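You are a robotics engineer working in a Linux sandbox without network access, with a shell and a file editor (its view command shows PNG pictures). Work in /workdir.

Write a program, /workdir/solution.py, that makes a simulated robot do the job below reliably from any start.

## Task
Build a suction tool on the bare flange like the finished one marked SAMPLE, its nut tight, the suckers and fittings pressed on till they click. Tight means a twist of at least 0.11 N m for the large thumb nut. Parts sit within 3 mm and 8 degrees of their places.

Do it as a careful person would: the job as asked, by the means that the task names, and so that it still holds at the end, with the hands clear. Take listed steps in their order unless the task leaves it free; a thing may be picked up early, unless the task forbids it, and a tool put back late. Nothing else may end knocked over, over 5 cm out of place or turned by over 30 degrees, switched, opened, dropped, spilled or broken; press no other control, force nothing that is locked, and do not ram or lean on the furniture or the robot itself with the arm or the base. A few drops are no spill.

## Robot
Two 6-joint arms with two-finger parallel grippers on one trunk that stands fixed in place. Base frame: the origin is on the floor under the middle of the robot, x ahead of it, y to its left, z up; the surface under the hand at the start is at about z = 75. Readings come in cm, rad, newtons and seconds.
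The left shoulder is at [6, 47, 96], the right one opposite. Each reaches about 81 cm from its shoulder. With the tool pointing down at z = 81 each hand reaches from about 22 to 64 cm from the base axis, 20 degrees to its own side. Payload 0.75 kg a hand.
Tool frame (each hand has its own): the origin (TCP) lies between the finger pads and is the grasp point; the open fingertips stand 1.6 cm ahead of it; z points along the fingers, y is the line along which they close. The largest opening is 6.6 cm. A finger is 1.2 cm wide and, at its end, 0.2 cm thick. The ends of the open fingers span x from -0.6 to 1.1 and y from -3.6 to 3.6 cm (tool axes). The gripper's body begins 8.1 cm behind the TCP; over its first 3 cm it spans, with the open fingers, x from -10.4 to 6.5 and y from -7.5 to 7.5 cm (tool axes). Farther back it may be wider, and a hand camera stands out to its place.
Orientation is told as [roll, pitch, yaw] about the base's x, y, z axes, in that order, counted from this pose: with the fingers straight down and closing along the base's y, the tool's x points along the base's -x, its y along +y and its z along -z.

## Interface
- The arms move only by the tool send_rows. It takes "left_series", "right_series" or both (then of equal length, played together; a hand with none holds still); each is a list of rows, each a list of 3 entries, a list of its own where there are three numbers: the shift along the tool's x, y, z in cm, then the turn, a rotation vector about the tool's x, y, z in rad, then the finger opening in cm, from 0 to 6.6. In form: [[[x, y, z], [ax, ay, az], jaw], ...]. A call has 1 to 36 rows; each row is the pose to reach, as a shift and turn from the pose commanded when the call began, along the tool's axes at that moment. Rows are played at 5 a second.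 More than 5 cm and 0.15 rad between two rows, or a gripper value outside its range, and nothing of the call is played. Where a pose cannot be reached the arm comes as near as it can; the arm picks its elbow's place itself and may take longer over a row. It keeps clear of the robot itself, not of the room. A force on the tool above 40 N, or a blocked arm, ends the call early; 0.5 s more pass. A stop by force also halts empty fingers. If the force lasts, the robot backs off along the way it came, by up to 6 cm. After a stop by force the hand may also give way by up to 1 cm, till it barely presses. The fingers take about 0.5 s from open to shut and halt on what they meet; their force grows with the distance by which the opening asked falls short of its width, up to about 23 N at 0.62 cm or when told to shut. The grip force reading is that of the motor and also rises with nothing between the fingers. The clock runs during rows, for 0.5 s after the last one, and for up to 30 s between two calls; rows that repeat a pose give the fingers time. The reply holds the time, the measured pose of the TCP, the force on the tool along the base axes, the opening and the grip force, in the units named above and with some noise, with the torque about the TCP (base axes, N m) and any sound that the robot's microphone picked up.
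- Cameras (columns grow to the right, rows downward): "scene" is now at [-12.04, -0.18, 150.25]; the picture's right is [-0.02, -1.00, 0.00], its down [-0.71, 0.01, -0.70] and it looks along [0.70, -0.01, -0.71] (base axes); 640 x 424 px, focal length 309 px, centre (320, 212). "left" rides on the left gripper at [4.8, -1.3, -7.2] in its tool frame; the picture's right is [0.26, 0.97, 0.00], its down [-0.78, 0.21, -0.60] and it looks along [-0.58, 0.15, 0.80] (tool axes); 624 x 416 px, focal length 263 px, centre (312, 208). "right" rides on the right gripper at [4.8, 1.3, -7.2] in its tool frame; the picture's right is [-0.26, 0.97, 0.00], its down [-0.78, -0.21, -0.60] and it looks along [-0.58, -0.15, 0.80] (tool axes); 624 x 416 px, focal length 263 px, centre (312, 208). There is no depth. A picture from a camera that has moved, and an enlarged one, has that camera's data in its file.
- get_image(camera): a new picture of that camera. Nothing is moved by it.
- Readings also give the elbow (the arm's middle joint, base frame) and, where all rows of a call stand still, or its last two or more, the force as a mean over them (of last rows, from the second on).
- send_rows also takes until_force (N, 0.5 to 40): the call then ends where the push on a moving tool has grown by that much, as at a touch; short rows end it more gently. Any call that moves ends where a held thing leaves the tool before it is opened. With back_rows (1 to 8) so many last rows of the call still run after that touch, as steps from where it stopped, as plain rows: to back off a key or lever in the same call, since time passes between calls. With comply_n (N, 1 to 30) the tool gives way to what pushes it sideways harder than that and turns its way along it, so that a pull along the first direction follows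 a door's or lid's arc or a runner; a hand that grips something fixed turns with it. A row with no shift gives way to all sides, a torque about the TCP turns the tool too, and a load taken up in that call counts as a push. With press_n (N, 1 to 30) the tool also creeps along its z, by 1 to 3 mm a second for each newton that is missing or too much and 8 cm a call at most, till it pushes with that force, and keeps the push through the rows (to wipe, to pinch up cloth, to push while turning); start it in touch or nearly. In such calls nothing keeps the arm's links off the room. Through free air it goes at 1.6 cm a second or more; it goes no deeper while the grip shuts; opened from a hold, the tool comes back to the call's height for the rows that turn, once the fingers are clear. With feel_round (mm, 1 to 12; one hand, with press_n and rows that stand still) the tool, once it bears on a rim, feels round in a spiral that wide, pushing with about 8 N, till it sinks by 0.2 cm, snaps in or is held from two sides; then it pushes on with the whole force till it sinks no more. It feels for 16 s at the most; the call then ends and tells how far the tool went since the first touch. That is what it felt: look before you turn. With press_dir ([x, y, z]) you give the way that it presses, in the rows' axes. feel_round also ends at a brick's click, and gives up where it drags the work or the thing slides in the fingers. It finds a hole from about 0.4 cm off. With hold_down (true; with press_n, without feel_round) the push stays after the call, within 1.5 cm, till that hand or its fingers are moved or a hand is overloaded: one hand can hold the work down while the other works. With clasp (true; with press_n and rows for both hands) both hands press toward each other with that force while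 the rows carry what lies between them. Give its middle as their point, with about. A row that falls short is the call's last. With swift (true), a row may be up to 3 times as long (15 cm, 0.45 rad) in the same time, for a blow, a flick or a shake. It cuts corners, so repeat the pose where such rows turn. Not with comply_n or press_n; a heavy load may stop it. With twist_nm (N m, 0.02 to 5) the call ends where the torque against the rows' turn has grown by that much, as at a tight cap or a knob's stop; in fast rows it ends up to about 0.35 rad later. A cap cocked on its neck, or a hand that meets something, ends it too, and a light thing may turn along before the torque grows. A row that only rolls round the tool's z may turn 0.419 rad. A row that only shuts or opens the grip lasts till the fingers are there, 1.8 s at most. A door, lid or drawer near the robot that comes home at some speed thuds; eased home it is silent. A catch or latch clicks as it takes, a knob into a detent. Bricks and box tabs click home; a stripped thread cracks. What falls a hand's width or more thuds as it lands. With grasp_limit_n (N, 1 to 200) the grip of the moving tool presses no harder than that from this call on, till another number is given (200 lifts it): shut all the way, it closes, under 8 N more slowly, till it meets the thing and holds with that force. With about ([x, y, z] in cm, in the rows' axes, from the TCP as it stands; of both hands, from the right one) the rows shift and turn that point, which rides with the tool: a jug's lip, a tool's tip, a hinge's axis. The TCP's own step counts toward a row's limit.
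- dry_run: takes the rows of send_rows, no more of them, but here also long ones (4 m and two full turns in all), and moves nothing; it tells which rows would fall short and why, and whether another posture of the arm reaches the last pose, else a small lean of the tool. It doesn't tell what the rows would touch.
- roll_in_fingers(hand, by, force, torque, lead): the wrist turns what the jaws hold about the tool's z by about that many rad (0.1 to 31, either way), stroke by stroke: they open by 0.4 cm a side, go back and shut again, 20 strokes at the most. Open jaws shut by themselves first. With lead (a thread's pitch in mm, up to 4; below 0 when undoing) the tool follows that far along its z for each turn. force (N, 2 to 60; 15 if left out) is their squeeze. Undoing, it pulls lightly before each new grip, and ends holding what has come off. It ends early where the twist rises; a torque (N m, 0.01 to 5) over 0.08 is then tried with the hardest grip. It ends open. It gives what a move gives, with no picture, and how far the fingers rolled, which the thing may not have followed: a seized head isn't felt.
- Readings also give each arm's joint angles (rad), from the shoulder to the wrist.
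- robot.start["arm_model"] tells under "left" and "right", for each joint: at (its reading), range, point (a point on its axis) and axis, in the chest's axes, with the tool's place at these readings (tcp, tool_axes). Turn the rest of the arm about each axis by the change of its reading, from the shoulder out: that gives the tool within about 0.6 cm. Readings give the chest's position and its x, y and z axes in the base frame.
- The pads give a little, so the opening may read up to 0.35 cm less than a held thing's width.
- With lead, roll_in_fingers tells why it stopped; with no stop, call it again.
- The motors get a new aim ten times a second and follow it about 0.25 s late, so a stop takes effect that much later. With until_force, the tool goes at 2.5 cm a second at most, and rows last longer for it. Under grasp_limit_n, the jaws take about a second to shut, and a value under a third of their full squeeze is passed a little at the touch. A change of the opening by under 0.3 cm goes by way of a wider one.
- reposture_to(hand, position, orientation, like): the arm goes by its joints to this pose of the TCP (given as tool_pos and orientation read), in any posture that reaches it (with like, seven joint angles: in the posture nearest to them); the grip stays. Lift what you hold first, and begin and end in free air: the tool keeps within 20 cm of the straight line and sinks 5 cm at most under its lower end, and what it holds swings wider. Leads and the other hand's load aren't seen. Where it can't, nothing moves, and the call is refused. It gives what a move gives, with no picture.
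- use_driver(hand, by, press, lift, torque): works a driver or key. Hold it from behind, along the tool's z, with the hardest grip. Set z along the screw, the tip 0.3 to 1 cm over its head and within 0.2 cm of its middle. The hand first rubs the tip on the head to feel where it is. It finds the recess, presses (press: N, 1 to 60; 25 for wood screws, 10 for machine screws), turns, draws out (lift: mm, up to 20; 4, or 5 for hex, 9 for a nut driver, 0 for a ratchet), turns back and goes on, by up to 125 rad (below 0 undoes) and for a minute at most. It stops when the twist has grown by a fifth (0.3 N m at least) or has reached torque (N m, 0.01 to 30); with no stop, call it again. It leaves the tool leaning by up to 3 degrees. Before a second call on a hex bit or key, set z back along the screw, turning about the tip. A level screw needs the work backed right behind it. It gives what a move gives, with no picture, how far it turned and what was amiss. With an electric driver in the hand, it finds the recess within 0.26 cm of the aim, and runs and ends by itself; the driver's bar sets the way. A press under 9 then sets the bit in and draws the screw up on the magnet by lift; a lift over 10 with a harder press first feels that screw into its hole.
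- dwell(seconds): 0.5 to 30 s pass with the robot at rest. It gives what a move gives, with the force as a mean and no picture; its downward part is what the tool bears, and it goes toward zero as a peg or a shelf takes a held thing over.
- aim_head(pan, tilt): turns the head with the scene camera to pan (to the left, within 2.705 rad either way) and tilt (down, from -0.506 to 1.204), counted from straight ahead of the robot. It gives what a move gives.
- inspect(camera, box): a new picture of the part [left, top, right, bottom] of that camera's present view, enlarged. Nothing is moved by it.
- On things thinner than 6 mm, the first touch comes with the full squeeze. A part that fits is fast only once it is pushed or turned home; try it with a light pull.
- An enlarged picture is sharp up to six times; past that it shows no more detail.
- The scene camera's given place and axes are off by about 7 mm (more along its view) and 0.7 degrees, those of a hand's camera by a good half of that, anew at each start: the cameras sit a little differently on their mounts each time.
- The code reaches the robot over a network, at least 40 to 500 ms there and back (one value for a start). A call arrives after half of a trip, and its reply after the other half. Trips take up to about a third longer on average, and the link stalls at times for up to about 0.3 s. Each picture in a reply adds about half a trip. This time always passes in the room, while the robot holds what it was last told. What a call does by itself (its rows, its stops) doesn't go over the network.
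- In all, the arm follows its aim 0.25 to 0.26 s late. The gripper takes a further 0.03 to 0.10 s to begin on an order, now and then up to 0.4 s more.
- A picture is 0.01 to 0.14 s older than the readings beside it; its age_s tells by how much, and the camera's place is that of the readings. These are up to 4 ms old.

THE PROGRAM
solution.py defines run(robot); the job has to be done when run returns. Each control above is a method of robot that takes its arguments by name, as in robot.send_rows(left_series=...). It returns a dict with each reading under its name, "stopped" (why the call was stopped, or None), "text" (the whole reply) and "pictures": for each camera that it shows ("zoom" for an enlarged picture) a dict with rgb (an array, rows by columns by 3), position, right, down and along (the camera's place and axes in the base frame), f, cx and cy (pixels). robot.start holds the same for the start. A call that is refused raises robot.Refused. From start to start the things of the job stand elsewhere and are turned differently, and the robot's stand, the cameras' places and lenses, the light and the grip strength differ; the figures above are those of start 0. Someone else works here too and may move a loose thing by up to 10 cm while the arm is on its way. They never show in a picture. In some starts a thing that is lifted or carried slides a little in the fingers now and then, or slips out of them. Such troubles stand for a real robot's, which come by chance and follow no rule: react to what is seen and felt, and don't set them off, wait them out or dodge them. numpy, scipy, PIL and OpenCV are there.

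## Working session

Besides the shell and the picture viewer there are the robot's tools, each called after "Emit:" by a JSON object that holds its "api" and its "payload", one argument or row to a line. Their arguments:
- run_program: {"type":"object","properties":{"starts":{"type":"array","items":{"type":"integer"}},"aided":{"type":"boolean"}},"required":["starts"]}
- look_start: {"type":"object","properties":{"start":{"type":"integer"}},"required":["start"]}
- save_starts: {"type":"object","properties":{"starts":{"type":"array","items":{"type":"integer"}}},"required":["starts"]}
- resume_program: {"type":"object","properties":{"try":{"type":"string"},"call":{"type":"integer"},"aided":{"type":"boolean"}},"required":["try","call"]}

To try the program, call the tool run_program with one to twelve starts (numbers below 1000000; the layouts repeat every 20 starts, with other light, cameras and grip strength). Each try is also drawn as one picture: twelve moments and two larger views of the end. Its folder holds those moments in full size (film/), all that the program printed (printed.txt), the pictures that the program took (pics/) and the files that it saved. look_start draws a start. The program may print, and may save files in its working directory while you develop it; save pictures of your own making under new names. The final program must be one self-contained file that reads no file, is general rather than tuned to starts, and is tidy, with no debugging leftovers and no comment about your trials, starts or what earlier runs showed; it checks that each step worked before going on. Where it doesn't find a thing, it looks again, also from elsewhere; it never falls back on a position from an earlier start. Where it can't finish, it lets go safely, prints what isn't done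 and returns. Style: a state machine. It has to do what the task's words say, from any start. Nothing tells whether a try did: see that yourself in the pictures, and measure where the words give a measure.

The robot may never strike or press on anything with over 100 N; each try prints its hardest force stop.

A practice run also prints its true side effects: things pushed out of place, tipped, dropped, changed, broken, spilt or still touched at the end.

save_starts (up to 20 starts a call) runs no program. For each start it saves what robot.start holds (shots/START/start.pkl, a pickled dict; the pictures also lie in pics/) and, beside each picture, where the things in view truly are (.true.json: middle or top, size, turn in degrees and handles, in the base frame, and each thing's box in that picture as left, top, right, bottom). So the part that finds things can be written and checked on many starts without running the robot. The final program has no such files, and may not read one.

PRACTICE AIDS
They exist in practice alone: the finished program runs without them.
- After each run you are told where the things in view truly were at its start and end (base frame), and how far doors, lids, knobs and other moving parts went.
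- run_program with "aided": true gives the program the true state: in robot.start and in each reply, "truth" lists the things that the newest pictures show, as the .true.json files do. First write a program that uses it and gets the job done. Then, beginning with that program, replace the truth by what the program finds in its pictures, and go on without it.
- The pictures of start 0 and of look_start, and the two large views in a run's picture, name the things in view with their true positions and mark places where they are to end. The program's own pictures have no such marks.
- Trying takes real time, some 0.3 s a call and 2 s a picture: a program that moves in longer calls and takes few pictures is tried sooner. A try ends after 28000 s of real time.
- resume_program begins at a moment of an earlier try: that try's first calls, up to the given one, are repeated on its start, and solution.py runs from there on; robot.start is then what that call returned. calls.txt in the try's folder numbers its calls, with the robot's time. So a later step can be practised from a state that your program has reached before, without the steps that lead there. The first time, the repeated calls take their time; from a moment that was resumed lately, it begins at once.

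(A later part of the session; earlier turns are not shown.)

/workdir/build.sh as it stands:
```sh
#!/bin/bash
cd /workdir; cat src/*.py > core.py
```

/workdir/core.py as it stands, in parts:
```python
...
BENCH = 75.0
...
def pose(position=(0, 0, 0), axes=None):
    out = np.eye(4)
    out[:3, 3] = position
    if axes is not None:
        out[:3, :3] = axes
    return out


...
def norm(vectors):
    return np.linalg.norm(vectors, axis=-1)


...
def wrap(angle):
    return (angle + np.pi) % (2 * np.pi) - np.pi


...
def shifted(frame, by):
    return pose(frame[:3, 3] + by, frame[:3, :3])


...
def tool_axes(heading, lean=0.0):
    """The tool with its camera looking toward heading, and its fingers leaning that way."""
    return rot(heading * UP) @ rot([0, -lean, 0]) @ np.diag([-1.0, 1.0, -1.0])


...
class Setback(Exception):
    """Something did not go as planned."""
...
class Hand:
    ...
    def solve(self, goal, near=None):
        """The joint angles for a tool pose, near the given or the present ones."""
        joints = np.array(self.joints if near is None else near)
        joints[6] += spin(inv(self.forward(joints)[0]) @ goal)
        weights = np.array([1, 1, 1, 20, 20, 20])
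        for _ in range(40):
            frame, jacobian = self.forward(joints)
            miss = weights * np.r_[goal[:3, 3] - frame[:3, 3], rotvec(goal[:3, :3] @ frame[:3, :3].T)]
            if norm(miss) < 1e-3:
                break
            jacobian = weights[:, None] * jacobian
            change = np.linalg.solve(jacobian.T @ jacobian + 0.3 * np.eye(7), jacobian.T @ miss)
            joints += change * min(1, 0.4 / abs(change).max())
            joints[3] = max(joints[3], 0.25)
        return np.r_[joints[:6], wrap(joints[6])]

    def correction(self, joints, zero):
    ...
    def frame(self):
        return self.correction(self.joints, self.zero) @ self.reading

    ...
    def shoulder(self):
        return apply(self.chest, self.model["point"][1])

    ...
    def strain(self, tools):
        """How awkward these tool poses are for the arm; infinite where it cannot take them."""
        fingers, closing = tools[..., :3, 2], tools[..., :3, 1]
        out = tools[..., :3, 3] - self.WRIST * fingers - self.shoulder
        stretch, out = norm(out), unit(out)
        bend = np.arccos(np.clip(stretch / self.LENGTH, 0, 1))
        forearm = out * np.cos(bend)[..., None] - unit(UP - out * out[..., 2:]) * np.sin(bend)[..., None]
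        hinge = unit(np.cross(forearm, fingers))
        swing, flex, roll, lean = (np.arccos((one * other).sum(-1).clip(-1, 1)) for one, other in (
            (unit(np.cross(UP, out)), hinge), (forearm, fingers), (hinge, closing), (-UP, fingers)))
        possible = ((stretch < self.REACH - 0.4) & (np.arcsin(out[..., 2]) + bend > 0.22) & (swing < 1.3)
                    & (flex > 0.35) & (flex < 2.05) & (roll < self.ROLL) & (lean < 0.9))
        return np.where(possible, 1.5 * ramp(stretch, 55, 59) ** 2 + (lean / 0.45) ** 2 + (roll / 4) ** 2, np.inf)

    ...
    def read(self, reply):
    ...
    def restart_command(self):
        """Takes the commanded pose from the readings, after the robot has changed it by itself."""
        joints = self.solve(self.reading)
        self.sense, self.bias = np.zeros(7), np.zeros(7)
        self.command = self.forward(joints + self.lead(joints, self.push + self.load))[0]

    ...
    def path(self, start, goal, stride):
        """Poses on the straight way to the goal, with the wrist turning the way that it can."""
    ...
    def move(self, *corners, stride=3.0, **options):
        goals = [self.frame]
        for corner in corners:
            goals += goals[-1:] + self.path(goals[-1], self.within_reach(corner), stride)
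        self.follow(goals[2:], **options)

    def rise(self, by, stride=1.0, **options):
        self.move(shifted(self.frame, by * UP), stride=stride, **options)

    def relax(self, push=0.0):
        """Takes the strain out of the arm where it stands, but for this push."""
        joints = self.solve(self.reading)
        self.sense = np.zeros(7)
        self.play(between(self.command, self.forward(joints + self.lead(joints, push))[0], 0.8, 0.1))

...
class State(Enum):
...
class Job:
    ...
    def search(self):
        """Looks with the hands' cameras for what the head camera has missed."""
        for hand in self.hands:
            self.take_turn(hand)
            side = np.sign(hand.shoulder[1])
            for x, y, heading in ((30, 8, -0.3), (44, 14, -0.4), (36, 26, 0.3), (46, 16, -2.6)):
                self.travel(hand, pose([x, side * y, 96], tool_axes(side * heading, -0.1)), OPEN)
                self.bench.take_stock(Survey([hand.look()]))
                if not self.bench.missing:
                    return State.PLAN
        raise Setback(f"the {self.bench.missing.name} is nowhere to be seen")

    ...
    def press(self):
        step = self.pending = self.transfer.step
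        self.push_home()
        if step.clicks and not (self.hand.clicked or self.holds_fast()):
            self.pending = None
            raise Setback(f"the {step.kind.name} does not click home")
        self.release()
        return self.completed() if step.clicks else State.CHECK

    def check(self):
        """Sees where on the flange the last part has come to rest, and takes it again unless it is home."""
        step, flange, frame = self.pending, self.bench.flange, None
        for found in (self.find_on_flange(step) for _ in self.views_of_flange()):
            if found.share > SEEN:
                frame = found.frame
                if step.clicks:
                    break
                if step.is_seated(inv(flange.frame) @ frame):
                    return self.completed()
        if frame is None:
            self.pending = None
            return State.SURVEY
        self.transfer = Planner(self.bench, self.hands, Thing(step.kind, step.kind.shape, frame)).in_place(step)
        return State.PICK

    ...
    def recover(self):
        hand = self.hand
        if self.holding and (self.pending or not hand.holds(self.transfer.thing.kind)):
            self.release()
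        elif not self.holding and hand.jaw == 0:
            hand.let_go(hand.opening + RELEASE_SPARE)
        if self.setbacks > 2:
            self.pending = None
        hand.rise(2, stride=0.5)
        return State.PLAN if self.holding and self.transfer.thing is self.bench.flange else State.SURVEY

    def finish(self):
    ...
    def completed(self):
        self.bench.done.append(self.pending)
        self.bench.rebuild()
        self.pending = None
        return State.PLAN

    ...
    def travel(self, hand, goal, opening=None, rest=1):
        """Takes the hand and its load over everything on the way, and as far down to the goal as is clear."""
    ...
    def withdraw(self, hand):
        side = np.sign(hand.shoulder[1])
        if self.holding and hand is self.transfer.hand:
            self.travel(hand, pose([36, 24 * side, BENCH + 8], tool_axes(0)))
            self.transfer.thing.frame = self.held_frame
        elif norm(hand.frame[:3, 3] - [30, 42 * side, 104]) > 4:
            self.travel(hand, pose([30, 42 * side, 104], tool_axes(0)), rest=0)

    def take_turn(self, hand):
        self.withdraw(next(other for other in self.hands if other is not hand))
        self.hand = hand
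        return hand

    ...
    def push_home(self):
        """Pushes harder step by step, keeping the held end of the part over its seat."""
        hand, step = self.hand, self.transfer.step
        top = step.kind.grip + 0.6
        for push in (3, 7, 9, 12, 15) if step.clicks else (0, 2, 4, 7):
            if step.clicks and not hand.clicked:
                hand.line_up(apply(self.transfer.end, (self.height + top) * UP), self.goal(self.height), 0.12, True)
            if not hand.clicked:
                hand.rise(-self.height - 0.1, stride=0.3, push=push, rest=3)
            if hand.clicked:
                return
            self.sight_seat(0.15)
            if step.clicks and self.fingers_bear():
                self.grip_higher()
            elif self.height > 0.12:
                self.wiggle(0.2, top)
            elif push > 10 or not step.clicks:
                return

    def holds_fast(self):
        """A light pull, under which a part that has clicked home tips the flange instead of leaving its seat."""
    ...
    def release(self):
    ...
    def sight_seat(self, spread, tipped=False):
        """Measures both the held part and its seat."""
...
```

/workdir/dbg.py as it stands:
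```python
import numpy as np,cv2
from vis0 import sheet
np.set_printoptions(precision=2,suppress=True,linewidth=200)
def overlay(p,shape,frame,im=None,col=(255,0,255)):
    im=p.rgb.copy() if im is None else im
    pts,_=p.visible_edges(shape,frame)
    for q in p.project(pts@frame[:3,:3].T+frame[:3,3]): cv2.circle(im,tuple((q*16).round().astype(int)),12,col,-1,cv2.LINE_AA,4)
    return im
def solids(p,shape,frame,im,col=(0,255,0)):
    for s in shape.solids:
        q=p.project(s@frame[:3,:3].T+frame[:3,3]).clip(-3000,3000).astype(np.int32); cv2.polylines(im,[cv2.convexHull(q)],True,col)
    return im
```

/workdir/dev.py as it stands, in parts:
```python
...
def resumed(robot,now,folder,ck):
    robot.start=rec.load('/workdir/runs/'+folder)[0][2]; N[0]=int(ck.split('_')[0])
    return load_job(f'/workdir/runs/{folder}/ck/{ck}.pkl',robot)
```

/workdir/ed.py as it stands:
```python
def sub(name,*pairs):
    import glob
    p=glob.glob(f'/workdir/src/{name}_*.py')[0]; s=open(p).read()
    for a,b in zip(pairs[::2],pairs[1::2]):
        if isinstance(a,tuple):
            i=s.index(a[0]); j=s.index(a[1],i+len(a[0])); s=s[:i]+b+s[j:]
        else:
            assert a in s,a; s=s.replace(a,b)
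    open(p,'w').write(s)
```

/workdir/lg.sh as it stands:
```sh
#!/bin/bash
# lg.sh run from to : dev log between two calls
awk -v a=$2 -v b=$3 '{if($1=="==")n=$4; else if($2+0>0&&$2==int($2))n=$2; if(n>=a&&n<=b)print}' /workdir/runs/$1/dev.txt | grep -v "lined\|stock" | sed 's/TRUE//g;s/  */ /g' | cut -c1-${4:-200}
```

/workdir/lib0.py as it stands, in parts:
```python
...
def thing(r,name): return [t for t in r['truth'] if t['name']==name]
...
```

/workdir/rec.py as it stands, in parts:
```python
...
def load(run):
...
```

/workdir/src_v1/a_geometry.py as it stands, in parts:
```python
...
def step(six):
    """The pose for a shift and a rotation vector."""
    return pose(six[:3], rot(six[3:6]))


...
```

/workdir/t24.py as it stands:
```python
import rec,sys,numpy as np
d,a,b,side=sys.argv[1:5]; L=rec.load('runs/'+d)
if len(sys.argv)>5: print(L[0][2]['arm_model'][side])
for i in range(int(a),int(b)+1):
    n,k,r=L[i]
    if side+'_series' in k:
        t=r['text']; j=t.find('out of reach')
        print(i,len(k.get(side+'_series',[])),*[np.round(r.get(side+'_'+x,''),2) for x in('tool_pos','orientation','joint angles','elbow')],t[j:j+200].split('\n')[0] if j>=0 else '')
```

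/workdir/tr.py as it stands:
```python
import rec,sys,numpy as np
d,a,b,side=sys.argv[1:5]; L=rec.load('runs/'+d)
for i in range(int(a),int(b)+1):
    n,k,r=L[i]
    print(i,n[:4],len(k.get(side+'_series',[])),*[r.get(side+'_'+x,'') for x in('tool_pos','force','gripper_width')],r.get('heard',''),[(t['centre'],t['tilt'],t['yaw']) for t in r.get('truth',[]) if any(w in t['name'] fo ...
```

```bash
cd /workdir && ./lg.sh 020_start910005 605 660 215; echo; python3 tr.py 020_start910005 644 654 left | cut -c1-100; echo;  ./lg.sh 020_start910003 113 140 200; python3 tr.py 020_start910003 136 143 right hose | cut -c1-140
```

```text
PRINT 605 examined PLAN [31.89 7.52] t74 [0.86 0.85 0.85] suc [33.4, 7.4] z74.1 tilt75 yaw-79.0
== PICK call 605 t 970.3 real 1392 left sucker cost 14.5 lean 23 head 73 [30.93 7.22 75.71] -> [37.03 8.4 76.35] 
 sight 607 sucker 0.92/138 [30.85 7.18 75.69] [52.89 15.64 16.48] suc [33.4, 7.4] z74.1 tilt75 yaw-79.0
 sight 609 sucker 0.93/140 [30.84 7.19 75.66] [52.89 15.7 16.53] suc [33.4, 7.4] z74.1 tilt75 yaw-79.0
 held 0.96/96 [-0.04 -0.01 1.22] [-56.6 0.4] w2.28 Fz -3.8
== PUT_DOWN call 614 t 988.6 real 1412 left sucker cost 0.4 lean 9 head 109 [30.73 7.44 77.22] -> [37.03 8.4 76.35] 
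 release 618 [0.21 0. 0. ] [-0.1 0. -0.1] Fz 6.8
== EXAMINE call 621 t 1001.2 real 1425 
PRINT 625 examined PLAN [37.39 9.14] t74 [0.87 0.87 0.25] suc [38.9, 9.0] z74.1 tilt75 yaw-36.0
== PICK call 625 t 1009.6 real 1434 left sucker cost 4.1 lean 37 head 109 [36.89 8.26 75.69] -> [35.85 2.45 81.29] first sucker on the black arm
 sight 627 sucker 0.91/143 [36.86 8.32 75.64] [27.35 47.88 60.27] suc [38.9, 9.0] z74.1 tilt75 yaw-36.0
 sight 629 sucker 0.92/141 [36.85 8.29 75.6 ] [27.41 47.87 60.22] suc [38.9, 9.0] z74.1 tilt75 yaw-36.0
 held 0.89/118 [0.29 0.05 0.82] [-38.2 -3.4] w2.34 Fz -5.4
== SEAT call 634 t 1028.5 real 1448 left sucker cost 2.8 lean 42 head -39 [37.34 7.93 77.55] -> [35.85 2.45 81.29] first sucker on the black arm
 seat 637 held 0.92/116 [0.3 0.05 0.81] [-38.2 -3.4] w2.34 | fl 0.57/743 0.64/193 err [-0.04 0.32 3.34] [-0.4 -0. -0.9] Fz -2.2 suc [37.4, 2.2] z84.7 tilt0 yaw147.0 fla [35.1, -3.0] z75.0 tilt0 yaw70.0
 seat 640 held 0.89/117 [0.31 0.04 0.79] [-38.3 -3.4] w2.34 | fl 0.60/595 0.68/144 err [-0.07 0.14 1.26] [-0.1 -0. 0. ] Fz 2.3 suc [37.2, 2.3] z82.6 tilt0 yaw148.0 fla [35.1, -3.0] z75.0 tilt0 yaw70.0
 seat 645 held 0.85/118 [0.32 0.03 0.74] [-40.2 -2.9] w2.34 | fl 0.61/558 0.66/115 err [-0.02 0.02 0.6 ] [ 3.8 0.4 -0.3] Fz 4.9 suc [37.1, 2.3] z81.7 tilt3 yaw148.0 fla [35.1, -3.0] z75.0 tilt0 yaw70.0
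 seat 648 held 0.84/118 [0.33 0.03 0.73] [-40.3 -2.8] w2.34 | fl 0.57/559 0.62/107 err [0.01 0.03 0.43] [ 4.8 1. -1.8] Fz 6.1 suc [37.0, 2.4] z81.6 tilt3 yaw148.0 fla [35.1, -3.0] z75.0 tilt0 yaw70.0
== PRESS call 648 t 1046.8 real 1485 
 !! 652 {'heard': 'snap'}
 release 652 [-0.09 -0.11 0.03] [5.9 2.8 0.1] Fz 7.2
== EXAMINE call 655 t 1058.9 real 1502 
PRINT 659 examined PLAN [26.5 21.42] t0 [0.86 0.31 0.27] suc [27.9, 21.3] z75.0 tilt0 yaw-105.0
PRINT 659 TOPPLE sucker
== PICK call 659 t 1068.5 real 1513 left sucker cost 6.6 lean 37 head -115 [26.5 21.42 74.94] -> [29.65 25.23 75.82] 

644 insp 0     []
645 insp 0     []
646 send 2 [36.89, 2.53, 83.91] [-3.6, 3.0, 6.1] 2.34  []
647 insp 0     []
648 insp 0     []
649 send 2 [36.88, 2.53, 83.83] [0.4, -0.4, 5.0] 2.34  []
650 send 2 [36.85, 2.54, 83.78] [0.7, -1.9, 5.5] 2.34  []
651 send 2 [36.81, 2.62, 83.68] [-1.4, -2.1, 5.4] 2.34  []
652 send 5 [36.87, 2.6, 83.46] [1.6, 0.7, 7.2] 2.34 snap []
653 send 3 [36.84, 2.57, 83.53] [-0.4, 0.0, -1.0] 2.34  []
654 send 4 [36.86, 2.54, 83.58] [1.3, -1.4, -0.4] 3.54  []

== SEAT call 113 t 244.4 real 279 right hose fitting cost 4.3 lean 45 head -141 [ 35.86 -18.35 77.66] -> [38.42 -2.26 75.7 ] hose fitting in AIR IN
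 seat 116 held 0.90/115 [0.36 0.02 1.19] [40.1 0.4] w1.65 | fl 0.88/305 err [0.02 0.39 3.26] [ 0.1 0. -1.5] Fz -1.7 hos [39.6, -2.5] z79.0 tilt0 yaw57.0 fla [35.3, 0.1] z75.0 tilt0 yaw108.0
 seat 119 held 0.88/115 [0.36 0.02 1.18] [40.1 0.3] w1.65 | fl 0.90/301 err [ 0.07 -0.13 1.13] [-0.2 0.2 -0.1] Fz 2.8 hos [39.1, -2.5] z76.9 tilt1 yaw59.0 fla [35.3, 0.1] z75.0 tilt0 yaw108.0
 wiggle 124 0.2 [0.15 0.28 0.79] Fz 5.4
 wiggle 126 0.35 [0.16 0.58 0.78] Fz 4.9
 wiggle 128 0.5 [0. 1.05 0.81] Fz 6.7
 seat 132 held 0.87/115 [0.36 0.02 1.18] [40. 0.2] w1.65 | fl 0.89/302 err [ 0.07 -0.48 1.36] [ 0.1 0.2 -1.1] Fz -4.8 hos [39.0, -2.4] z77.1 tilt1 yaw58.0 fla [35.5, 0.2] z75.0 tilt0 yaw109.0
 seat 137 held 0.83/114 [0.37 0.03 1.17] [40.1 0. ] w1.65 | fl 0.91/299 err [0.01 0.01 0.28] [ 0.6 -2.8 0.3] Fz 3.8 hos [39.4, -2.3] z76.0 tilt2 yaw60.0 fla [35.5, 0.2] z75.0 tilt0 yaw109.0
== PRESS call 137 t 286.9 real 346 
 !! 138 {'heard': 'snap'}
 release 138 [0.04 0.13 0.04] [ 0.7 -3. 0.5] Fz 9.1
 !! 140 {'heard': 'pop'}
136 insp 0     [([39.4, -2.3, 77.3], 2, 60.0)]
137 insp 0     [([39.4, -2.3, 77.3], 2, 60.0)]
138 send 5 [38.78, -2.79, 78.07] [-4.7, -5.7, 9.1] 1.65 snap [([39.4, -2.3, 77.1], 2, 60.0)]
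139 send 2 [38.79, -2.76, 78.08] [-0.2, -0.9, -1.4] 1.65  [([39.5, -2.2, 77.1], 2, 60.0)]
140 send 4 [38.85, -2.75, 78.12] [-0.1, -0.6, -0.4] 2.86 pop [([39.5, -2.2, 77.0], 0, 60.0)]
141 send 5 [38.94, -2.68, 81.05] [5.0, 5.0, -4.1] 2.86  [([39.5, -2.2, 77.0], 0, 60.0)]
142 send 19 [34.11, -35.78, 83.64] [4.9, 3.0, -2.1] 3.16  [([39.5, -2.2, 77.0], 0, 60.0)]
143 insp 0     [([39.5, -2.2, 77.0], 0, 60.0)]
```

```bash
cd /workdir && grep -c "heard.*pop" runs/*/dev.txt | grep -v ":0"; ./lg.sh 020_start16 105 135 200; python3 tr.py 020_start16 116 130 left hose silenc| grep -v insp | cut -c1-170;python3 tr.py 020_start16 116 130 right | grep -v insp | cut -c1-170; ./lg.sh 020_start910018 200 222 200; python3 - <<'E'
import rec
L=rec.load('runs/020_start910003'); print(L[140][2]['text'][-600:]); print(L[140][1])
E
```

```text
runs/019_start13/dev.txt:1
runs/019_start14/dev.txt:1
runs/019_start900002/dev.txt:1
runs/020_start16/dev.txt:1
runs/020_start910000/dev.txt:1
runs/020_start910003/dev.txt:1
runs/020_start910018/dev.txt:1
 seat 108 held 0.78/118 [ 0.46 -0.02 0.75] [14.2 0.3] w1.66 | fl 0.80/248 err [-0.35 0.05 4.74] [ 0.1 0.3 -0.8] Fz 0.9 hos [41.1, 4.7] z80.5 tilt0 yaw-47.0 fla [37.0, 1.8] z75.0 tilt0 yaw176.0
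 seat 111 held 0.78/118 [ 0.47 -0.02 0.74] [14.2 0.5] w1.66 | fl 0.82/222 err [-0.13 0.05 1.49] [0. 0.6 0.1] Fz 2.5 hos [40.9, 4.5] z77.3 tilt0 yaw-46.0 fla [37.0, 1.8] z75.0 tilt0 yaw176.0
 wiggle 115 0.2 [-0.1 0.15 0.75] Fz 4.0
 seat 118 held 0.74/118 [ 0.47 -0.02 0.73] [14.2 0.8] w1.66 | fl 0.79/154 err [-0.05 -0.07 0.13] [-0.8 0.3 1.8] Fz 3.2 hos [40.8, 4.1] z75.9 tilt1 yaw-46.0 fla [36.9, 1.4] z75.0 tilt0 yaw175.0
== PRESS call 118 t 230.9 real 263 
 !! 120 {'heard': 'snap'}
 !! 121 {'heard': 'pop'}
 seat 124 held 0.73/118 [ 0.47 -0.03 0.74] [13.9 1. ] w1.66 | fl 0.79/157 err [-0.02 -0.04 0.08] [-0.5 0.7 -0.1] Fz 8.6 hos [40.8, 4.1] z75.8 tilt1 yaw-48.0 fla [36.9, 1.4] z75.0 tilt0 yaw175.0
PRINT 128 grip higher
 !! 129 {'heard': 'snap'}
 release 129 [ 0.12 0.03 -0.03] [-0.9 0.6 -0.4] Fz 3.6
== PICK call 132 t 254.1 real 291 right silencer cost 0.8 lean 8 head -63 [43.28 -7.55 75. ] -> [33.77 4.54 75.64] silencer in VENT
 sight 134 silenc 0.84/79 [43.33 -7.73 74.96] [ 0.01 -0.02 -15. ] sil [43.0, -7.7] z75.0 tilt0 yaw157.0
116 send 0 [30.16, 42.06, 104.61] [0.9, -1.6, -1.3] 1.93  [([40.8, 4.1, 77.2], 1, -46.0)]
119 send 0 [30.16, 42.06, 104.61] [0.5, -0.4, 0.0] 1.93  [([40.8, 4.1, 77.2], 1, -48.0)]
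120 send 0 [30.16, 42.07, 104.61] [1.3, -0.1, -0.1] 1.93 snap [([40.8, 4.1, 77.1], 1, -48.0)]
121 send 0 [30.16, 42.07, 104.62] [0.6, -1.5, -0.8] 1.93 pop [([40.8, 4.1, 77.1], 1, -48.0)]
122 send 0 [30.15, 42.07, 104.62] [1.7, 0.2, 0.4] 1.93  [([40.8, 4.1, 77.1], 1, -48.0)]
125 send 0 [30.15, 42.07, 104.62] [0.7, -0.6, -0.3] 1.93  [([40.8, 4.1, 77.2], 1, -48.0)]
126 send 0 [30.15, 42.07, 104.62] [0.5, -0.6, -0.1] 1.93  [([40.8, 4.1, 77.2], 0, -48.0)]
127 send 0 [30.15, 42.07, 104.62] [0.8, -0.1, -0.5] 1.93  [([40.8, 4.1, 77.2], 0, -48.0)]
128 send 0 [30.15, 42.08, 104.63] [1.0, -0.2, -0.1] 1.93  [([40.8, 4.1, 77.2], 1, -46.0)]
129 send 0 [30.14, 42.08, 104.63] [0.4, -1.1, -0.8] 1.93 snap [([40.7, 4.0, 77.1], 1, -46.0)]
130 send 0 [30.14, 42.08, 104.63] [0.0, -1.0, -0.6] 1.93  [([40.6, 3.8, 77.2], 1, -46.0)]
116 send 17 [39.72, 4.95, 78.38] [-0.5, -0.1, 3.2] 1.66  []
119 send 2 [39.7, 4.94, 78.4] [-1.4, -2.2, 1.8] 1.66  []
120 send 2 [39.72, 4.95, 78.35] [4.1, 5.8, 2.2] 1.66 snap []
121 send 2 [39.72, 4.95, 78.34] [-0.3, -0.4, 2.8] 1.66 pop []
122 send 4 [39.72, 4.96, 78.32] [2.2, 4.0, 8.6] 1.66  []
125 send 3 [39.72, 4.91, 78.44] [-4.9, -7.0, -0.4] 1.66  []
126 send 4 [39.77, 5.05, 78.8] [-2.2, -4.6, 0.7] 2.38  []
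127 send 2 [39.78, 5.11, 79.18] [4.6, 8.1, -3.2] 2.38  []
128 send 6 [39.86, 5.08, 79.32] [4.9, 10.5, 0.1] 1.63  []
129 send 4 [39.81, 4.96, 79.2] [0.6, 1.5, 3.6] 1.63 snap []
130 send 3 [39.75, 4.8, 79.26] [-7.1, -11.7, 0.1] 1.63  []
 seat 202 held 0.71/73 [ 0.31 -0.01 0.93] [-2.3 2.2] w1.43 | fl 0.87/178 err [-0. -0.01 -0.07] [ 1. 0.6 -0.6] Fz 11.8 sil [27.9, 1.7] z75.8 tilt0 yaw-82.0 fla [31.9, -0.7] z75.0 tilt0 yaw-170.0
 seat 205 held 0.75/76 [ 0.3 -0.01 0.8 ] [-2.5 2.5] w1.43 | fl 0.85/168 err [ 0. -0.02 -0.08] [ 1.1 0.8 -0.5] Fz 10.9 sil [27.9, 1.7] z75.8 tilt0 yaw-82.0 fla [31.9, -0.7] z75.0 tilt0 yaw-170.0
 !! 209 {'heard': 'pop'}
PRINT 209 grip higher
 !! 210 {'heard': 'snap'}
 release 210 [ 0. -0.04 -0.11] [ 1.1 0.8 -0.5] Fz 9.1
PRINT 213 TOPPLE red collar
== PICK call 213 t 348.5 real 437 right red collar cost 10.1 lean 45 head 120 [ 41.38 -13.09 74.98] -> [ 44.34 -17.22 76.5 ] 
 sight 215 red co 0.73/138 [ 41.72 -13.1 74.84] [ 0.03 0.08 165. ] red [39.8, -13.8] z75.0 tilt0 yaw132.0
 sight 217 red co 0.84/171 [ 41.64 -13.09 74.86] [ -0.17 0.1 165. ] red [39.8, -13.8] z75.0 tilt0 yaw132.0
 held 0.83/151 [ 0.22 -0. 1.06] [-40.1 -0.4] w2.87 Fz -5.0
== PUT_DOWN call 222 t 366.4 real 454 right red collar cost 6.6 lean 47 head 152 [ 41.57 -13.24 76.43] -> [ 44.34 -17.22 76.5 ] 
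045, 1.527, 0.293]
left_elbow: [1.72, 47.98, 126.29]
right_tool_pos: [38.85, -2.75, 78.12]
right_orientation: [0.087, 0.784, -1.361]
right_force: [-0.1, -0.6, -0.4]
right_mean force: [-0.33, -0.17, -0.31]
right_wrist_torque: [-0.04, 0.07, 0.08]
right_gripper_width: 2.86
right_grasp_force: 0.1
right_joint angles: [0.724, 0.75, 0.0, 1.63, 1.264, 0.642, 1.1]
right_elbow: [24.59, -30.6, 113.91]
right joints allow a turn about the tool's z of: [1.92, -4.189]
chest position: [-0.0, -0.01, 95.98]
chest axes: [[1.0, 0.0, 0.0], [0.0, 1.0, 0.0], [0.0, 0.0, 1.0]]
head pan, tilt: [0.002, 0.951]
heard: pop
{'right_series': [[[0.0, 0.0, 0.0], [-1.1666758247170262e-16, 1.1258041148619094e-16, 2.943871676626799e-17], 1.65], [[0.0, 0.0, 0.0], [-1.1666758247170262e-16, 1.1258041148619094e-16, 2.943871676626799e-17], 2.2750000000000004], [[0.0, 0.0, 0.0], [-1.1666758247170262e-16, 1.1258041148619094e-16, 2.943871676626799e-17], 2.9000000000000004], [[0.0, 0.0, 0.0], [-1.1666758247170262e-16, 1.1258041148619094e-16, 2.943871676626799e-17], 2.9000000000000004]]}
```

```bash
cd /workdir && grep -H "out of reach" runs/01[89]*/dev.txt runs/020*/dev.txt | grep -v "910000\|910003\|910005" | sed 's/runs.//;s/.dev.txt//;s/  */ /g;s/hand out of reach, approached as far as the arm can//' | cut -c1-150 | head; python3 t24.py 020_start910003 181 185 right;  python3 t24.py 020_start910005 698 702 left; cat src/c_vision.py | sed -n 1,200p
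```

```text
019_start900002: !! 285 {'right ': "row 2 (row 2: the arm would meet the robot's body; short by 0.3 cm and 0.035 rad)"}
019_start900002: !! 288 {'right ': "row 1 (row 1: the arm would meet the robot's body; short by 0.6 cm and 0.052 rad)"}
019_start900002: !! 289 {'right ': "row 1 (row 1: the arm would meet the robot's body; short by 0.5 cm and 0.052 rad)"}
019_start900002: !! 290 {'right ': "row 1 (row 1: the arm would meet the robot's body; short by 0.6 cm and 0.052 rad)"}
019_start900002: !! 295 {'right ': "row 4 (row 4: the arm would meet the robot's body; short by 0.5 cm and 0.017 rad)"}
019_start900002: !! 297 {'right ': "row 4 (row 4: the arm would meet the robot's body; short by 0.4 cm and 0.017 rad)"}
020_start910018: !! 157 {'right ': "row 7 (row 7: the arm would meet the robot's body; short by 0.9 cm and 0.0 rad)"}
020_start910018: !! 158 {'right ': "row 2 (row 2: the arm would meet the robot's body; short by 0.6 cm and 0.017 rad)"}
181 6 [ 40.28 -35.43  76.59] [ 0.02  0.8  -1.52] [-0.08  0.6   0.    2.1   1.09  0.94  0.55] [ 27.69 -48.69 117.51] 
182 4 [ 40.39 -35.46  78.46] [ 0.03  0.8  -1.52] [-0.08  0.54  0.    2.11  1.07  0.95  0.6 ] [ 26.41 -48.61 118.82] 
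184 35 [ 39.51 -21.18  87.88] [ 0.99  0.04 -0.91] [ 0.64  0.15  0.    2.46  3.05  0.46 -1.47] [ 14.39 -40.81 124.71] out of reach, approached as far as the arm can: row 15 (row 15: joint 4 at its end (1 is at the shoulder); short by 1.7 cm and 0.105 rad)
698 6 [32.23 26.76 76.24] [0.02 0.76 1.  ] [0.26 0.59 0.   2.08 0.88 1.   0.55] [ 27.   41.5 117.5] 
699 4 [32.28 26.73 78.2 ] [0.02 0.76 1.  ] [0.26 0.54 0.   2.09 0.86 1.03 0.59] [ 25.81  41.8  118.8 ] 
701 35 [30.08 11.23 88.62] [-0.93 -0.42  0.28] [ 0.96  0.15  0.    2.43  3.06  0.43 -2.03] [ 11.91  38.62 124.81] out of reach, approached as far as the arm can: row 21 (row 21: joint 4 at its end (1 is at the shoulder); short by 0.7 cm and 0.035 rad)
# ---------------------------------------------------------------- measuring in pictures

class Picture:
    """A picture with its camera's pose, and the (shape, pose) pairs that block its view."""

    DIRECTIONS = 8

    def __init__(self, shot, frame=None, blockers=()):
        self.rgb = np.ascontiguousarray(shot["rgb"], np.uint8)
        self.size = np.array(self.rgb.shape[1::-1])
        self.focal = shot["f"]
        self.centre = np.array([shot["cx"], shot["cy"]]) - 0.5
        self.frame = self.given_frame(shot) if frame is None else frame
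        self.blockers = list(blockers)

    @staticmethod
    def given_frame(shot):
        return rigid(pose(shot["position"], np.array([shot["right"], shot["down"], shot["along"]]).T))

    @property
    def eye(self):
        return self.frame[:3, 3]

    @property
    def lens(self):
        return np.array([[self.focal, 0, self.centre[0]], [0, self.focal, self.centre[1]], [0, 0, 1]])

    def project(self, points):
        local = (np.asarray(points) - self.eye) @ self.frame[:3, :3]
        return self.centre + self.focal * local[..., :2] / np.maximum(local[..., 2:], 0.01)

    def at_height(self, pixels, z):
        """Where the rays through these pixels meet the level z."""
        flat = (np.asarray(pixels, float) - self.centre) / self.focal
        rays = np.concatenate([flat, np.ones_like(flat[..., :1])], -1) @ self.frame[:3, :3].T
        return self.eye + rays * (z - self.eye[2]) / np.minimum(rays[..., 2:], -1e-3)

    def shows(self, pixels, border=3):
        return ((pixels > border) & (pixels < self.size - 1 - border)).all(-1)

    def blocked(self, points):
        hidden = np.zeros(len(points), bool)
        for shape, frame in self.blockers:
            back = inv(frame)
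            hidden |= shape.hides(apply(back, self.eye), apply(back, points), 0.08)
        return hidden

    @cached_property
    def tones(self):
        """Brightness and two colour differences, on a scale that evens out the light."""
        root = np.sqrt(cv2.GaussianBlur(self.rgb.astype(np.float32), (0, 0), 0.9) + 8)
        return cv2.transform(root, np.float32([[0.4, 0.4, 0.4], [1, -1, 0], [0.5, 0.5, -1]]))

    @cached_property
    def gradient(self):
        """The direction and the strength of the change of colour at each pixel."""
        smooth = cv2.GaussianBlur(self.tones, (0, 0), 0.8)
        dx, dy = cv2.Sobel(smooth, -1, 1, 0) / 8, cv2.Sobel(smooth, -1, 0, 1) / 8
        xx, xy, yy = (np.einsum("ijk,ijk->ij", one, other) for one, other in ((dx, dx), (dx, dy), (dy, dy)))
        return 0.5 * np.arctan2(2 * xy, xx - yy), np.sqrt(xx + yy)

    @cached_property
    def edge_distances(self):
        """For each direction, every pixel's distance from the nearest edge that faces that way."""
        angle, strength = self.gradient
        strength = strength * (100 / max(0.045, 2.2 * np.median(strength)))
        edges = cv2.Canny(np.int16(strength * np.cos(angle)), np.int16(strength * np.sin(angle)),
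                          100, 200, L2gradient=True) > 0
        maps = np.full((self.DIRECTIONS, self.size[1] + 2, self.size[0] + 2), 999, np.float32)
        for index in range(self.DIRECTIONS):
            facing = np.cos(2 * (angle - index * np.pi / self.DIRECTIONS)) > 0.75
            maps[index, 1:-1, 1:-1] = cv2.distanceTransform(np.uint8(~(edges & facing)), cv2.DIST_L2, 3).clip(max=999)
        return maps

    def edge_distance(self, pixels, normals):
        direction = np.rint(np.arctan2(normals[..., 1], normals[..., 0]) * self.DIRECTIONS / np.pi)
        at = np.clip(np.rint(pixels) + 1, 0, self.size + 1).astype(int)
        return self.edge_distances[direction.astype(int) % self.DIRECTIONS, at[..., 1], at[..., 0]]

    def trace(self, points, tangents):
        """The pixels of edge points and the edges' normals there."""
        pixels = self.project(points)
        along = unit(self.project(points + 0.01 * tangents) - pixels)
        return pixels, along[..., ::-1] * [1, -1]

    def visible_edges(self, shape, frame):
        """The edge points and tangents in view, in the shape's own frame."""
        eye = apply(inv(frame), self.eye)
        points, tangents = shape.edges(eye)
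        placed = apply(frame, points)
        seen = self.shows(self.project(placed)) & ~shape.hides(eye, points) & ~self.blocked(placed)
        return points[seen], tangents[seen]

    def edge_offsets(self, pixels, normals, reach):
        """How far along each normal the likeliest edge lies, and how much it can be trusted."""
        offsets = np.arange(-reach - 1.5, reach + 1.6, 0.5)
        across = pixels[:, None] + offsets[:, None] * normals[:, None]
        along = (normals[:, ::-1] * [1, -1])[:, None]
        profile = sum(cv2.remap(self.tones, np.float32(across + side * along), None, cv2.INTER_LINEAR,
                                borderMode=cv2.BORDER_REPLICATE) for side in range(-2, 3)) / 5
        slope = norm(profile[:, 2:] - profile[:, :-2])
        before, here, after, offsets = slope[:, :-2], slope[:, 1:-1], slope[:, 2:], offsets[2:-2]
        trust = np.where((here >= before) & (here > after), np.clip((here - 0.06) / 0.25, 0, 1), 0)
        best = np.arange(len(pixels)), (trust * np.exp(-(offsets / reach) ** 2 * 1.4)).argmax(1)
        fine = (before - after)[best] / (4 * (before - 2 * here + after)[best] - 1e-9)
        return offsets[best[1]] + fine.clip(-0.5, 0.5), trust[best]


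@dataclass
class Fit:
    frame: np.ndarray
    matched: float  # how many of the shape's edge points lie on edges of the pictures
    seen: int       # how many are in view

    @property
    def share(self):
        return self.matched / max(self.seen, 30)


def moved(frame, pivot, six):
    return pivot @ motion(six) @ inv(pivot) @ frame


def rough_fits(picture, shape, frame, pivot, spread, count):
    """A few distinct offsets from the frame at which the shape's edges lie near the picture's."""
    points, tangents = picture.visible_edges(shape, frame)
    if len(points) < 12:
        return []
    chance = np.random.default_rng(0)
    chosen = chance.permutation(len(points))[:110]
    local = inv(pivot) @ frame
    points, tangents = apply(local, points[chosen]), tangents[chosen] @ local[:3, :3].T

    def traced(offsets):
        turns = (pivot[:3, :3] @ Rotation.from_rotvec(offsets[:, 3:]).as_matrix()).transpose(0, 2, 1)
        return picture.trace(points @ turns + apply(pivot, offsets[:, :3])[:, None], tangents @ turns)

    pixels = traced(np.vstack([np.zeros(6), np.diag(spread) * 0.01]))[0]
    rates = (pixels[1:] - pixels[0]).reshape(6, -1) / 0.01
    metric = rates @ rates.T / len(points)
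    blur = max(2.5, 0.3 * np.sqrt(np.linalg.eigvalsh(metric)[-1]))
    trials = np.vstack([np.zeros(6), chance.normal(size=(1200, 6)) * 1.2])
    while True:
        nearness = 1 / (1 + (picture.edge_distance(*traced(trials * spread)) / blur) ** 2)
        ranked = trials[np.argsort(0.003 * (trials ** 2).sum(1) - nearness.mean(1))]
        leaders = []
        while len(ranked) and len(leaders) < 10:
            leaders.append(ranked[0])
            apart = ranked - ranked[0]
            ranked = ranked[((apart @ metric) * apart).sum(1) > (1.2 * blur) ** 2]
        if blur <= 2.5:
            return [leader * spread for leader in leaders[:count]]
        scatter = np.linalg.cholesky(np.linalg.inv(metric / (0.7 * blur) ** 2 + 2 * np.eye(6)))
        parents = np.array(leaders)[(chance.random(500) ** 2 * len(leaders)).astype(int)]
        trials = np.vstack([leaders, parents + chance.normal(size=(500, 6)) @ scatter.T])
        blur *= 0.65


def fine_fit(pictures, shape, frame, pivot, spread, six):
    """Draws the shape onto the nearest edges, starting at the offset six."""
    for index, reach in enumerate((7, 5, 4, 3, 2, 2)):
        current = moved(frame, pivot, six)
        if index % 3 == 0:
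            samples = [(picture, *picture.visible_edges(shape, current)) for picture in pictures]
            samples = [sample for sample in samples if len(sample[1])]
            if not samples:
                return Fit(current, 0, 0)
        nudged = [moved(frame, pivot, six + 1e-4 * axis) for axis in np.eye(6)]
        rows = []
        for picture, points, tangents in samples:
            pixels, normals = picture.trace(apply(current, points), tangents @ current[:3, :3].T)
            rates = [((picture.project(apply(other, points)) - pixels) * normals).sum(1) / 1e-4 for other in nudged]
            rows.append(np.column_stack([*rates, *picture.edge_offsets(pixels, normals, reach)]))
        rows = np.vstack(rows)
        rates, offsets, trust = rows[:, :6], rows[:, 6], rows[:, 7]
        prior, change = 3 / np.square(spread), np.zeros(6)
        for width in reach * np.array([0.9, 0.7, 0.55, 0.45]):
            weighted = rates.T * (trust / (1 + ((offsets - rates @ change) / width) ** 2) ** 2)
            change = np.linalg.solve(weighted @ rates + np.diag(prior), weighted @ offsets - prior * six)
        six = six + change
    current = moved(frame, pivot, six)
    near = np.concatenate([
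        picture.edge_distance(*picture.trace(apply(current, points), tangents @ current[:3, :3].T)) < 2.5
        for picture, points, tangents in samples])
    matched = (near / (1 + ((offsets - rates @ change) / 1.5) ** 2)).sum()
    return Fit(current, matched - 0.3 * np.square(six / spread).sum(), len(near))


def fit(pictures, shape, frame, spread, pivot=None, starts=3):
    """Finds the shape near a frame that is known to within spread (shifts, turns) about pivot."""
    spread, frame = np.array(spread, float), rigid(frame)
    pivot = pose(frame[:3, 3]) if pivot is None else rigid(pivot)
    offsets = [np.zeros(6)] + (rough_fits(pictures[0], shape, frame, pivot, spread, starts) if starts else [])
    return max((fine_fit(pictures, shape, frame, pivot, spread, six) for six in offsets), key=lambda f: f.share)
```

```bash
cd /workdir && python3 t24.py 019_start900002 283 297 right | cut -c1-230;  python3 t24.py 020_start910018 153 160 right| cut -c1-230; ./lg.sh 020_start910018 140 175 180; cat off.py
```

```text
283 2 [30.51  6.15 77.74] [ 0.04 -0.61 -0.3 ] [ 1.34  1.09  0.    0.85 -0.65  1.27  1.84] [ 12.79 -18.49 104.71] 
284 17 [30.22  6.23 77.73] [ 0.04 -0.6  -0.31] [ 1.34  1.09  0.    0.83 -0.62  1.29  1.83] [ 12.8  -18.49 104.62] 
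285 3 [29.42  6.08 77.62] [ 0.05 -0.71 -0.3 ] [ 1.38  1.1   0.    0.87 -0.74  1.3   1.92] [ 11.49 -18.09 104.39] out of reach, approached as far as the arm can: row 2 (row 2: the arm would meet the robot's body; short by 0.3 cm an
288 2 [29.41  6.07 77.61] [ 0.05 -0.71 -0.3 ] [ 1.38  1.1   0.    0.87 -0.74  1.3   1.92] [ 11.49 -18.09 104.39] out of reach, approached as far as the arm can: row 1 (row 1: the arm would meet the robot's body; short by 0.6 cm an
289 2 [29.4   6.07 77.61] [ 0.05 -0.71 -0.3 ] [ 1.38  1.1   0.    0.87 -0.74  1.3   1.92] [ 11.49 -18.09 104.39] out of reach, approached as far as the arm can: row 1 (row 1: the arm would meet the robot's body; short by 0.5 cm an
290 2 [29.4   6.07 77.61] [ 0.05 -0.71 -0.3 ] [ 1.38  1.1   0.    0.87 -0.74  1.3   1.92] [ 11.49 -18.09 104.39] out of reach, approached as far as the arm can: row 1 (row 1: the arm would meet the robot's body; short by 0.6 cm an
291 9 [29.32  6.36 77.57] [ 0.06 -0.74 -0.31] [ 1.39  1.12  0.    0.85 -0.78  1.31  1.94] [ 11.2  -17.91 103.81] 
292 2 [29.27  6.36 77.6 ] [ 0.06 -0.75 -0.31] [ 1.4   1.12  0.    0.85 -0.78  1.31  1.95] [ 11.1  -17.89 103.78] 
293 17 [28.93  6.35 77.56] [ 0.05 -0.77 -0.3 ] [ 1.41  1.12  0.    0.85 -0.8   1.33  1.95] [ 10.9  -17.78 103.7 ] 
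294 2 [28.89  6.33 77.56] [ 0.06 -0.78 -0.31] [ 1.41  1.12  0.    0.85 -0.81  1.33  1.96] [ 10.78 -17.8  103.6 ] 
295 17 [28.87  6.35 77.57] [ 0.06 -0.79 -0.31] [ 1.41  1.13  0.    0.84 -0.81  1.34  1.96] [ 10.7  -17.71 103.4 ] out of reach, approached as far as the arm can: row 4 (row 4: the arm would meet the robot's body; short by 0.5 cm a
296 2 [28.87  6.38 77.57] [ 0.06 -0.79 -0.31] [ 1.41  1.13  0.    0.84 -0.81  1.34  1.96] [ 10.7  -17.71 103.4 ] 
297 17 [28.59  6.61 77.59] [ 0.07 -0.79 -0.31] [ 1.42  1.13  0.    0.84 -0.82  1.33  1.97] [ 10.5  -17.69 103.41] out of reach, approached as far as the arm can: row 4 (row 4: the arm would meet the robot's body; short by 0.4 cm a
153 4 [ 30.44 -10.12  79.01] [-0.    0.76 -1.05] [0.67 0.6  0.   1.89 1.09 0.88 0.89] [ 23.2  -33.39 117.3 ] 
155 22 [ 27.51 -15.25  85.37] [ 0.04 -0.82 -0.57] [ 1.35  0.46  0.    1.89 -0.84  1.23  2.38] [ 10.1 -28.7 120.2] 
157 9 [ 27.55 -15.26  79.42] [ 0.04 -0.84 -0.58] [ 1.35  0.62  0.    1.88 -0.88  1.15  2.5 ] [ 10.91 -25.21 116.9 ] out of reach, approached as far as the arm can: row 7 (row 7: the arm would meet the robot's body; short by 0.9 cm
158 13 [ 27.61 -15.18  79.25] [ 0.04 -0.84 -0.59] [ 1.35  0.63  0.    1.88 -0.88  1.16  2.51] [ 10.9  -25.09 116.7 ] out of reach, approached as far as the arm can: row 2 (row 2: the arm would meet the robot's body; short by 0.6 c
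159 6 [ 27.79 -15.15  81.48] [ 0.06 -0.84 -0.6 ] [ 1.35  0.57  0.    1.88 -0.88  1.18  2.48] [ 10.6 -26.3 118. ] 
160 16 [ 33.8  -24.21  82.77] [-0.02 -0.02  0.  ] [ 0.7   0.28  0.    2.04 -0.04  0.82  0.73] [ 16.71 -38.03 123.21] 
 seat 142 held 0.76/113 [ 0.37 -0.01 1.29] [38.9 -0.2] w1.65 | fl 0.84/279 err [-0.03 0.01 0.02] [ 0.7 -0.6 -0.4] Fz -0.5 hos [35.1, 2.9] z75.8 tilt0 yaw28.0 fla [32.0, -0.6] z75.0
PRINT 142 pull test True
 release 142 [-0.03 0.01 0.02] [ 0.7 -0.6 -0.4] Fz -0.5
PRINT 145 TOPPLE silencer
== PICK call 145 t 251.9 real 308 right silencer cost 11.7 lean 45 head -117 [32.07 -8.6 75. ] -> [ 31.78 -16.86 75.72] 
 sight 147 silenc 0.88/77 [32.48 -8.69 74.97] [ -0.01 -0.02 -60. ] sil [30.6, -9.3] z75.0 tilt0 yaw-123.0
 sight 149 silenc 0.90/77 [32.45 -8.69 74.94] [ -0.02 -0.03 -60. ] sil [30.6, -9.3] z75.0 tilt0 yaw-123.0
 held 0.85/59 [ 0.11 -0.01 1.26] [39.8 0.2] w1.21 Fz -4.3
== PUT_DOWN call 154 t 265.8 real 324 right silencer cost 14.4 lean 46 head -88 [32.48 -8.73 76.85] -> [ 31.78 -16.86 75.72] 
 !! 157 {'right hand out of reach, approached as far as the arm can': "row 7 (row 7: the arm would meet the robot's body; short by 0.9 cm and 0.0 rad)"}
 !! 158 {'right hand out of reach, approached as far as the arm can': "row 2 (row 2: the arm would meet the robot's body; short by 0.6 cm and 0.017 rad)"}
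PRINT 158 PLAN: something lies under the silencer 
== RECOVER call 158 t 275.6 real 337 
== SURVEY call 159 t 277.6 real 339 
== PUT_DOWN call 168 t 283.0 real 356 right silencer cost 8.7 lean 43 head -41 [ 36.93 -23.83 80.08] -> [ 29.85 -14.2 75. ] 
 release 172 [ 0.27 0.26 -0.22] [-0.3 -0.5 -0.1] Fz 4.3
"""offline helpers: rebuild hand pictures of a recorded run"""
import os,sys,glob
os.makedirs('/tmp/off',exist_ok=True); _d=os.getcwd(); os.chdir('/tmp/off'); sys.path.insert(0,'/workdir')
from dev import *
import dev
os.chdir(_d)
import dbg
def job_at(run,call):
    cks=sorted(glob.glob(f'/workdir/runs/{run}/ck/*.pkl'),key=lambda x:(int(os.path.basename(x).split('_')[0]),os.path.getmtime(x)))
    return load_job([c for c in cks if int(os.path.basename(c).split('_')[0])<call][-1])
def hand_pic(j,L,i):
    n,k,r=L[i]; h=[h for h in j.hands if h.side==k['camera']][0]
    h.read([r for n,k,r in L[:i] if 'clock' in r][-1]); shot=list(r['pictures'].values())[0]
    h.reading=shifted(Picture.given_frame(shot),h.origin)@inv(h.given_mount)
    return h,Picture(shot,h.frame@h.mount,[(finger_shape(round(h.opening,2)),h.frame)])
def save(ims,cols=3,w=468,name='v/a.png'):
    ims=[cv2.resize(i,(w,w*ims[0].shape[0]//ims[0].shape[1]),interpolation=cv2.INTER_AREA) for i in ims]
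    while len(ims)%cols: ims.append(0*ims[0])
    cv2.imwrite(name,np.vstack([np.hstack(ims[i:i+cols]) for i in range(0,len(ims),cols)])[...,::-1])
```

```bash
cd /workdir && python3 - <<'E'
from ed import sub
sub('e','''        """The joint angles for a tool pose, near the given or the present ones."""''','''        """The joint angles for a tool pose, with the wrist bent the usual way."""''',
'''        return np.r_[joints[:6], wrap(joints[6])]
''','''        if joints[5] < 0:
            joints[4:] = joints[4] + np.pi, -joints[5], joints[6] + np.pi
        return np.r_[joints[:4], wrap(joints[4:])]
''',
'''                    & (flex > 0.35) & (flex < 2.05) & (roll < self.ROLL) & (lean < 0.9))''',
'''                    & (flex > 0.35) & (flex < 2.05) & (roll < self.ROLL) & (lean < 0.9)
                    & (abs(out[..., 1]) < 3.4 * out[..., 0]))''',
'''    def rise(self, by''','''    def untwist(self):
        """Brings the arm back to its usual posture, high above the bench, if its wrist has turned over."""
        if abs(self.joints[4]) > 2.2 or self.joints[5] < 0:
            self.rise(BENCH + 28 - self.frame[2, 3], stride=2)
            home = shifted(self.home, -self.origin)
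            self.read(self.robot.reposture_to(hand=self.side, position=home[:3, 3].tolist(), orientation=[0, 0, 0],
                                              like=self.solve(self.home, self.model["at"]).tolist()))
            self.restart_command()

    def rise(self, by''',
'''    @property
    def rolled(self):''','''    @property
    def home(self):
        """Where the hand waits, out of the other's way and of the head camera's view."""
        return pose([30, 42 * np.sign(self.shoulder[1]), 104], tool_axes(0))

    @property
    def rolled(self):''')
sub('g',('''        side = np.sign(hand.shoulder[1])
        if self.holding and hand is self.transfer.hand:''','''    def take_turn'''),'''        if self.holding and hand is self.transfer.hand:
            self.travel(hand, pose([36, 24 * np.sign(hand.shoulder[1]), BENCH + 8], tool_axes(0)))
            self.transfer.thing.frame = self.held_frame
        elif norm(hand.frame[:3, 3] - hand.home[:3, 3]) > 4:
            self.travel(hand, hand.home, rest=0)

''',
'''        hand.rise(2, stride=0.5)
        return State.PLAN if''','''        hand.rise(2, stride=0.5)
        hand.untwist()
        return State.PLAN if''',
('''        step = self.pending = self.transfer.step
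        self.push_home()''','''    def check(self)'''),'''        hand, step = self.hand, self.transfer.step
        self.pending = step
        self.push_home()
        hand.clicked = step.clicks and (hand.clicked or self.holds_fast())
        if step.clicks and not hand.clicked:
            self.pending = None
            raise Setback(f"the {step.kind.name} does not click home")
        self.release()
        return self.completed() if hand.clicked else State.CHECK

''')
E
./build.sh; cat > resume.py <<'E'
from dev import *
import dev,glob
def go(robot,now):
    run,call=open('/workdir/resume.txt').read().split()[:2]
    ck=sorted(glob.glob(f'/workdir/runs/{run}/ck/{call}_*.pkl'),key=os.path.getmtime)[0]; ck=os.path.basename(ck)[:-4]
    j=resumed(robot,now,run,ck)
    j.run(State[ck.split('_',1)[1].upper()])
E
ls runs/020_start910003/ck | sort -n | sed -n '/^6[0-5]/p' | tr '\n' ' '; echo "020_start910003 644" > resume.txt; cat solution.py; sed -n 640,647p runs/020_start910003/calls.txt | cut -c1-100
```

```text
63_plan.pkl 63_put_down.pkl 601_pick.pkl 601_plan.pkl 613_put_down.pkl 621_survey.pkl 630_examine.pkl 630_plan.pkl 636_pick.pkl 636_plan.pkl 644_recover.pkl 647_survey.pkl 656_examine.pkl 656_plan.pkl import sys,os; os.environ['OMP_NUM_THREADS']='1'; os.environ['OPENBLAS_NUM_THREADS']='1'; sys.path.insert(0,'/workdir')
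from dev import run
640 1168.6 s inspect
641 1170.5 s send_rows
642 1172.0 s send_rows
643 1173.4 s send_rows
644 1175.7 s send_rows
645 1176.9 s send_rows
646 1178.8 s send_rows
647 1181.0 s send_rows
```

```bash
cd /workdir && python3 - <<'E'
from ed import sub
sub('g','''        hand.clicked = step.clicks and (hand.clicked or self.holds_fast())
        if step.clicks and not hand.clicked:
''','''        if step.clicks and not (hand.clicked or self.holds_fast()):
''','''        return self.completed() if hand.clicked else State.CHECK''','''        return self.completed() if step.clicks and hand.clicked else State.CHECK''',
('''        self.hand.relax()
        before = self.hand.frame''','''    def fingers_bear'''),'''        hand = self.hand
        hand.clicked = True
        hand.relax()
        before = hand.frame
        hand.rise(0.3, stride=0.15, push=-2.5, rest=2)
        self.sight_seat(0.15, tipped=True)
        if self.height > 0.25:
            hand.clicked = False
        else:
            hand.move(before, stride=0.15, push=2)
            self.sight_seat(0.15, tipped=True)
        return hand.clicked

''')
sub('e','''# whether the part in hand was heard to click home''','''# whether the part in hand has clicked home, and not popped out since''')
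E
./build.sh; echo "020_start910000 127" > resume.txt; ls runs/020_start910000/ck/127*
```

```text
runs/020_start910000/ck/127_recover.pkl
```

Emit:
{"api": "resume_program", "payload": {
  "try": "020_start910000",
  "call": 127,
  "aided": true
}}

```text
start 910000: the program ran to its end; ended at 771 s after 426 calls; force stops 0; side effects: none; picture: runs/021_start910000/film.png
truly, at the start (base frame, cm): bare tool flange middle [45.8, 4.5, 78.9], turned -97.0 degrees; red collar middle [42.7, -5.0, 76.2], turned 96.0 degrees; black cross arm middle [41.2, 20.7, 76.6], turned 124.0 degrees; white cross arm middle [35.3, 2.0, 76.1], turned -82.0 degrees; large thumb nut middle [51.5, -4.6, 75.7], turned -123.0 degrees; black hose fitting middle [44.4, -22.9, 76.2], turned 72.0 degrees; brass silencer middle [45.0, -9.1, 76.3], turned -160.0 degrees; blue sucker middle [28.8, 0.8, 76.1], turned -83.0 degrees; blue sucker middle [51.2, 14.6, 76.1], turned 141.0 degrees; blue sucker middle [31.6, -9.2, 76.1], turned 78.0 degrees; blue sucker middle [30.5, -20.5, 76.1], turned -99.0 degrees; small wooden holder middle [49.5, -17.0, 75.5], turned -90.0 degrees
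truly, at the end (base frame, cm): bare tool flange middle [36.6, 3.1, 78.9], turned -154.0 degrees; red collar middle [36.6, 3.1, 77.8], turned 121.0 degrees; black cross arm middle [36.6, 3.1, 80.6], turned 25.0 degrees; white cross arm middle [36.6, 3.0, 81.1], turned -64.0 degrees; large thumb nut middle [36.6, 3.1, 81.7], turned -156.0 degrees; black hose fitting middle [38.5, 7.3, 77.1], turned 81.0 degrees; brass silencer middle [32.0, 4.2, 77.1], turned 92.0 degrees; blue sucker middle [41.6, 5.4, 82.5], turned -28.0 degrees; blue sucker middle [34.2, 8.1, 82.5], turned 93.0 degrees; blue sucker middle [39.0, -2.0, 82.5], turned 125.0 degrees; blue sucker middle [31.5, 0.7, 82.5], turned -121.0 degrees; usb stick middle [56.4, -56.7, 75.4], turned -20.0 degrees; small wooden holder middle [49.5, -17.0, 75.5], turned -90.0 degrees; short test block middle [60.0, -25.0, 78.7], turned -93.0 degrees
truly, parts that move: parts scale tare button slides from 0 (shut) to 2 (open) mm: -0 at the start, -0 to -0 on the way, -0 at the end; power switch turns from 0 (shut) to 20 (open) degrees: 20 at the start, 20 to 20 on the way, 20 at the end; down button slides from 0 (shut) to 3 (open) mm: -0 at the start, -0 to -0 on the way, -0 at the end
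```

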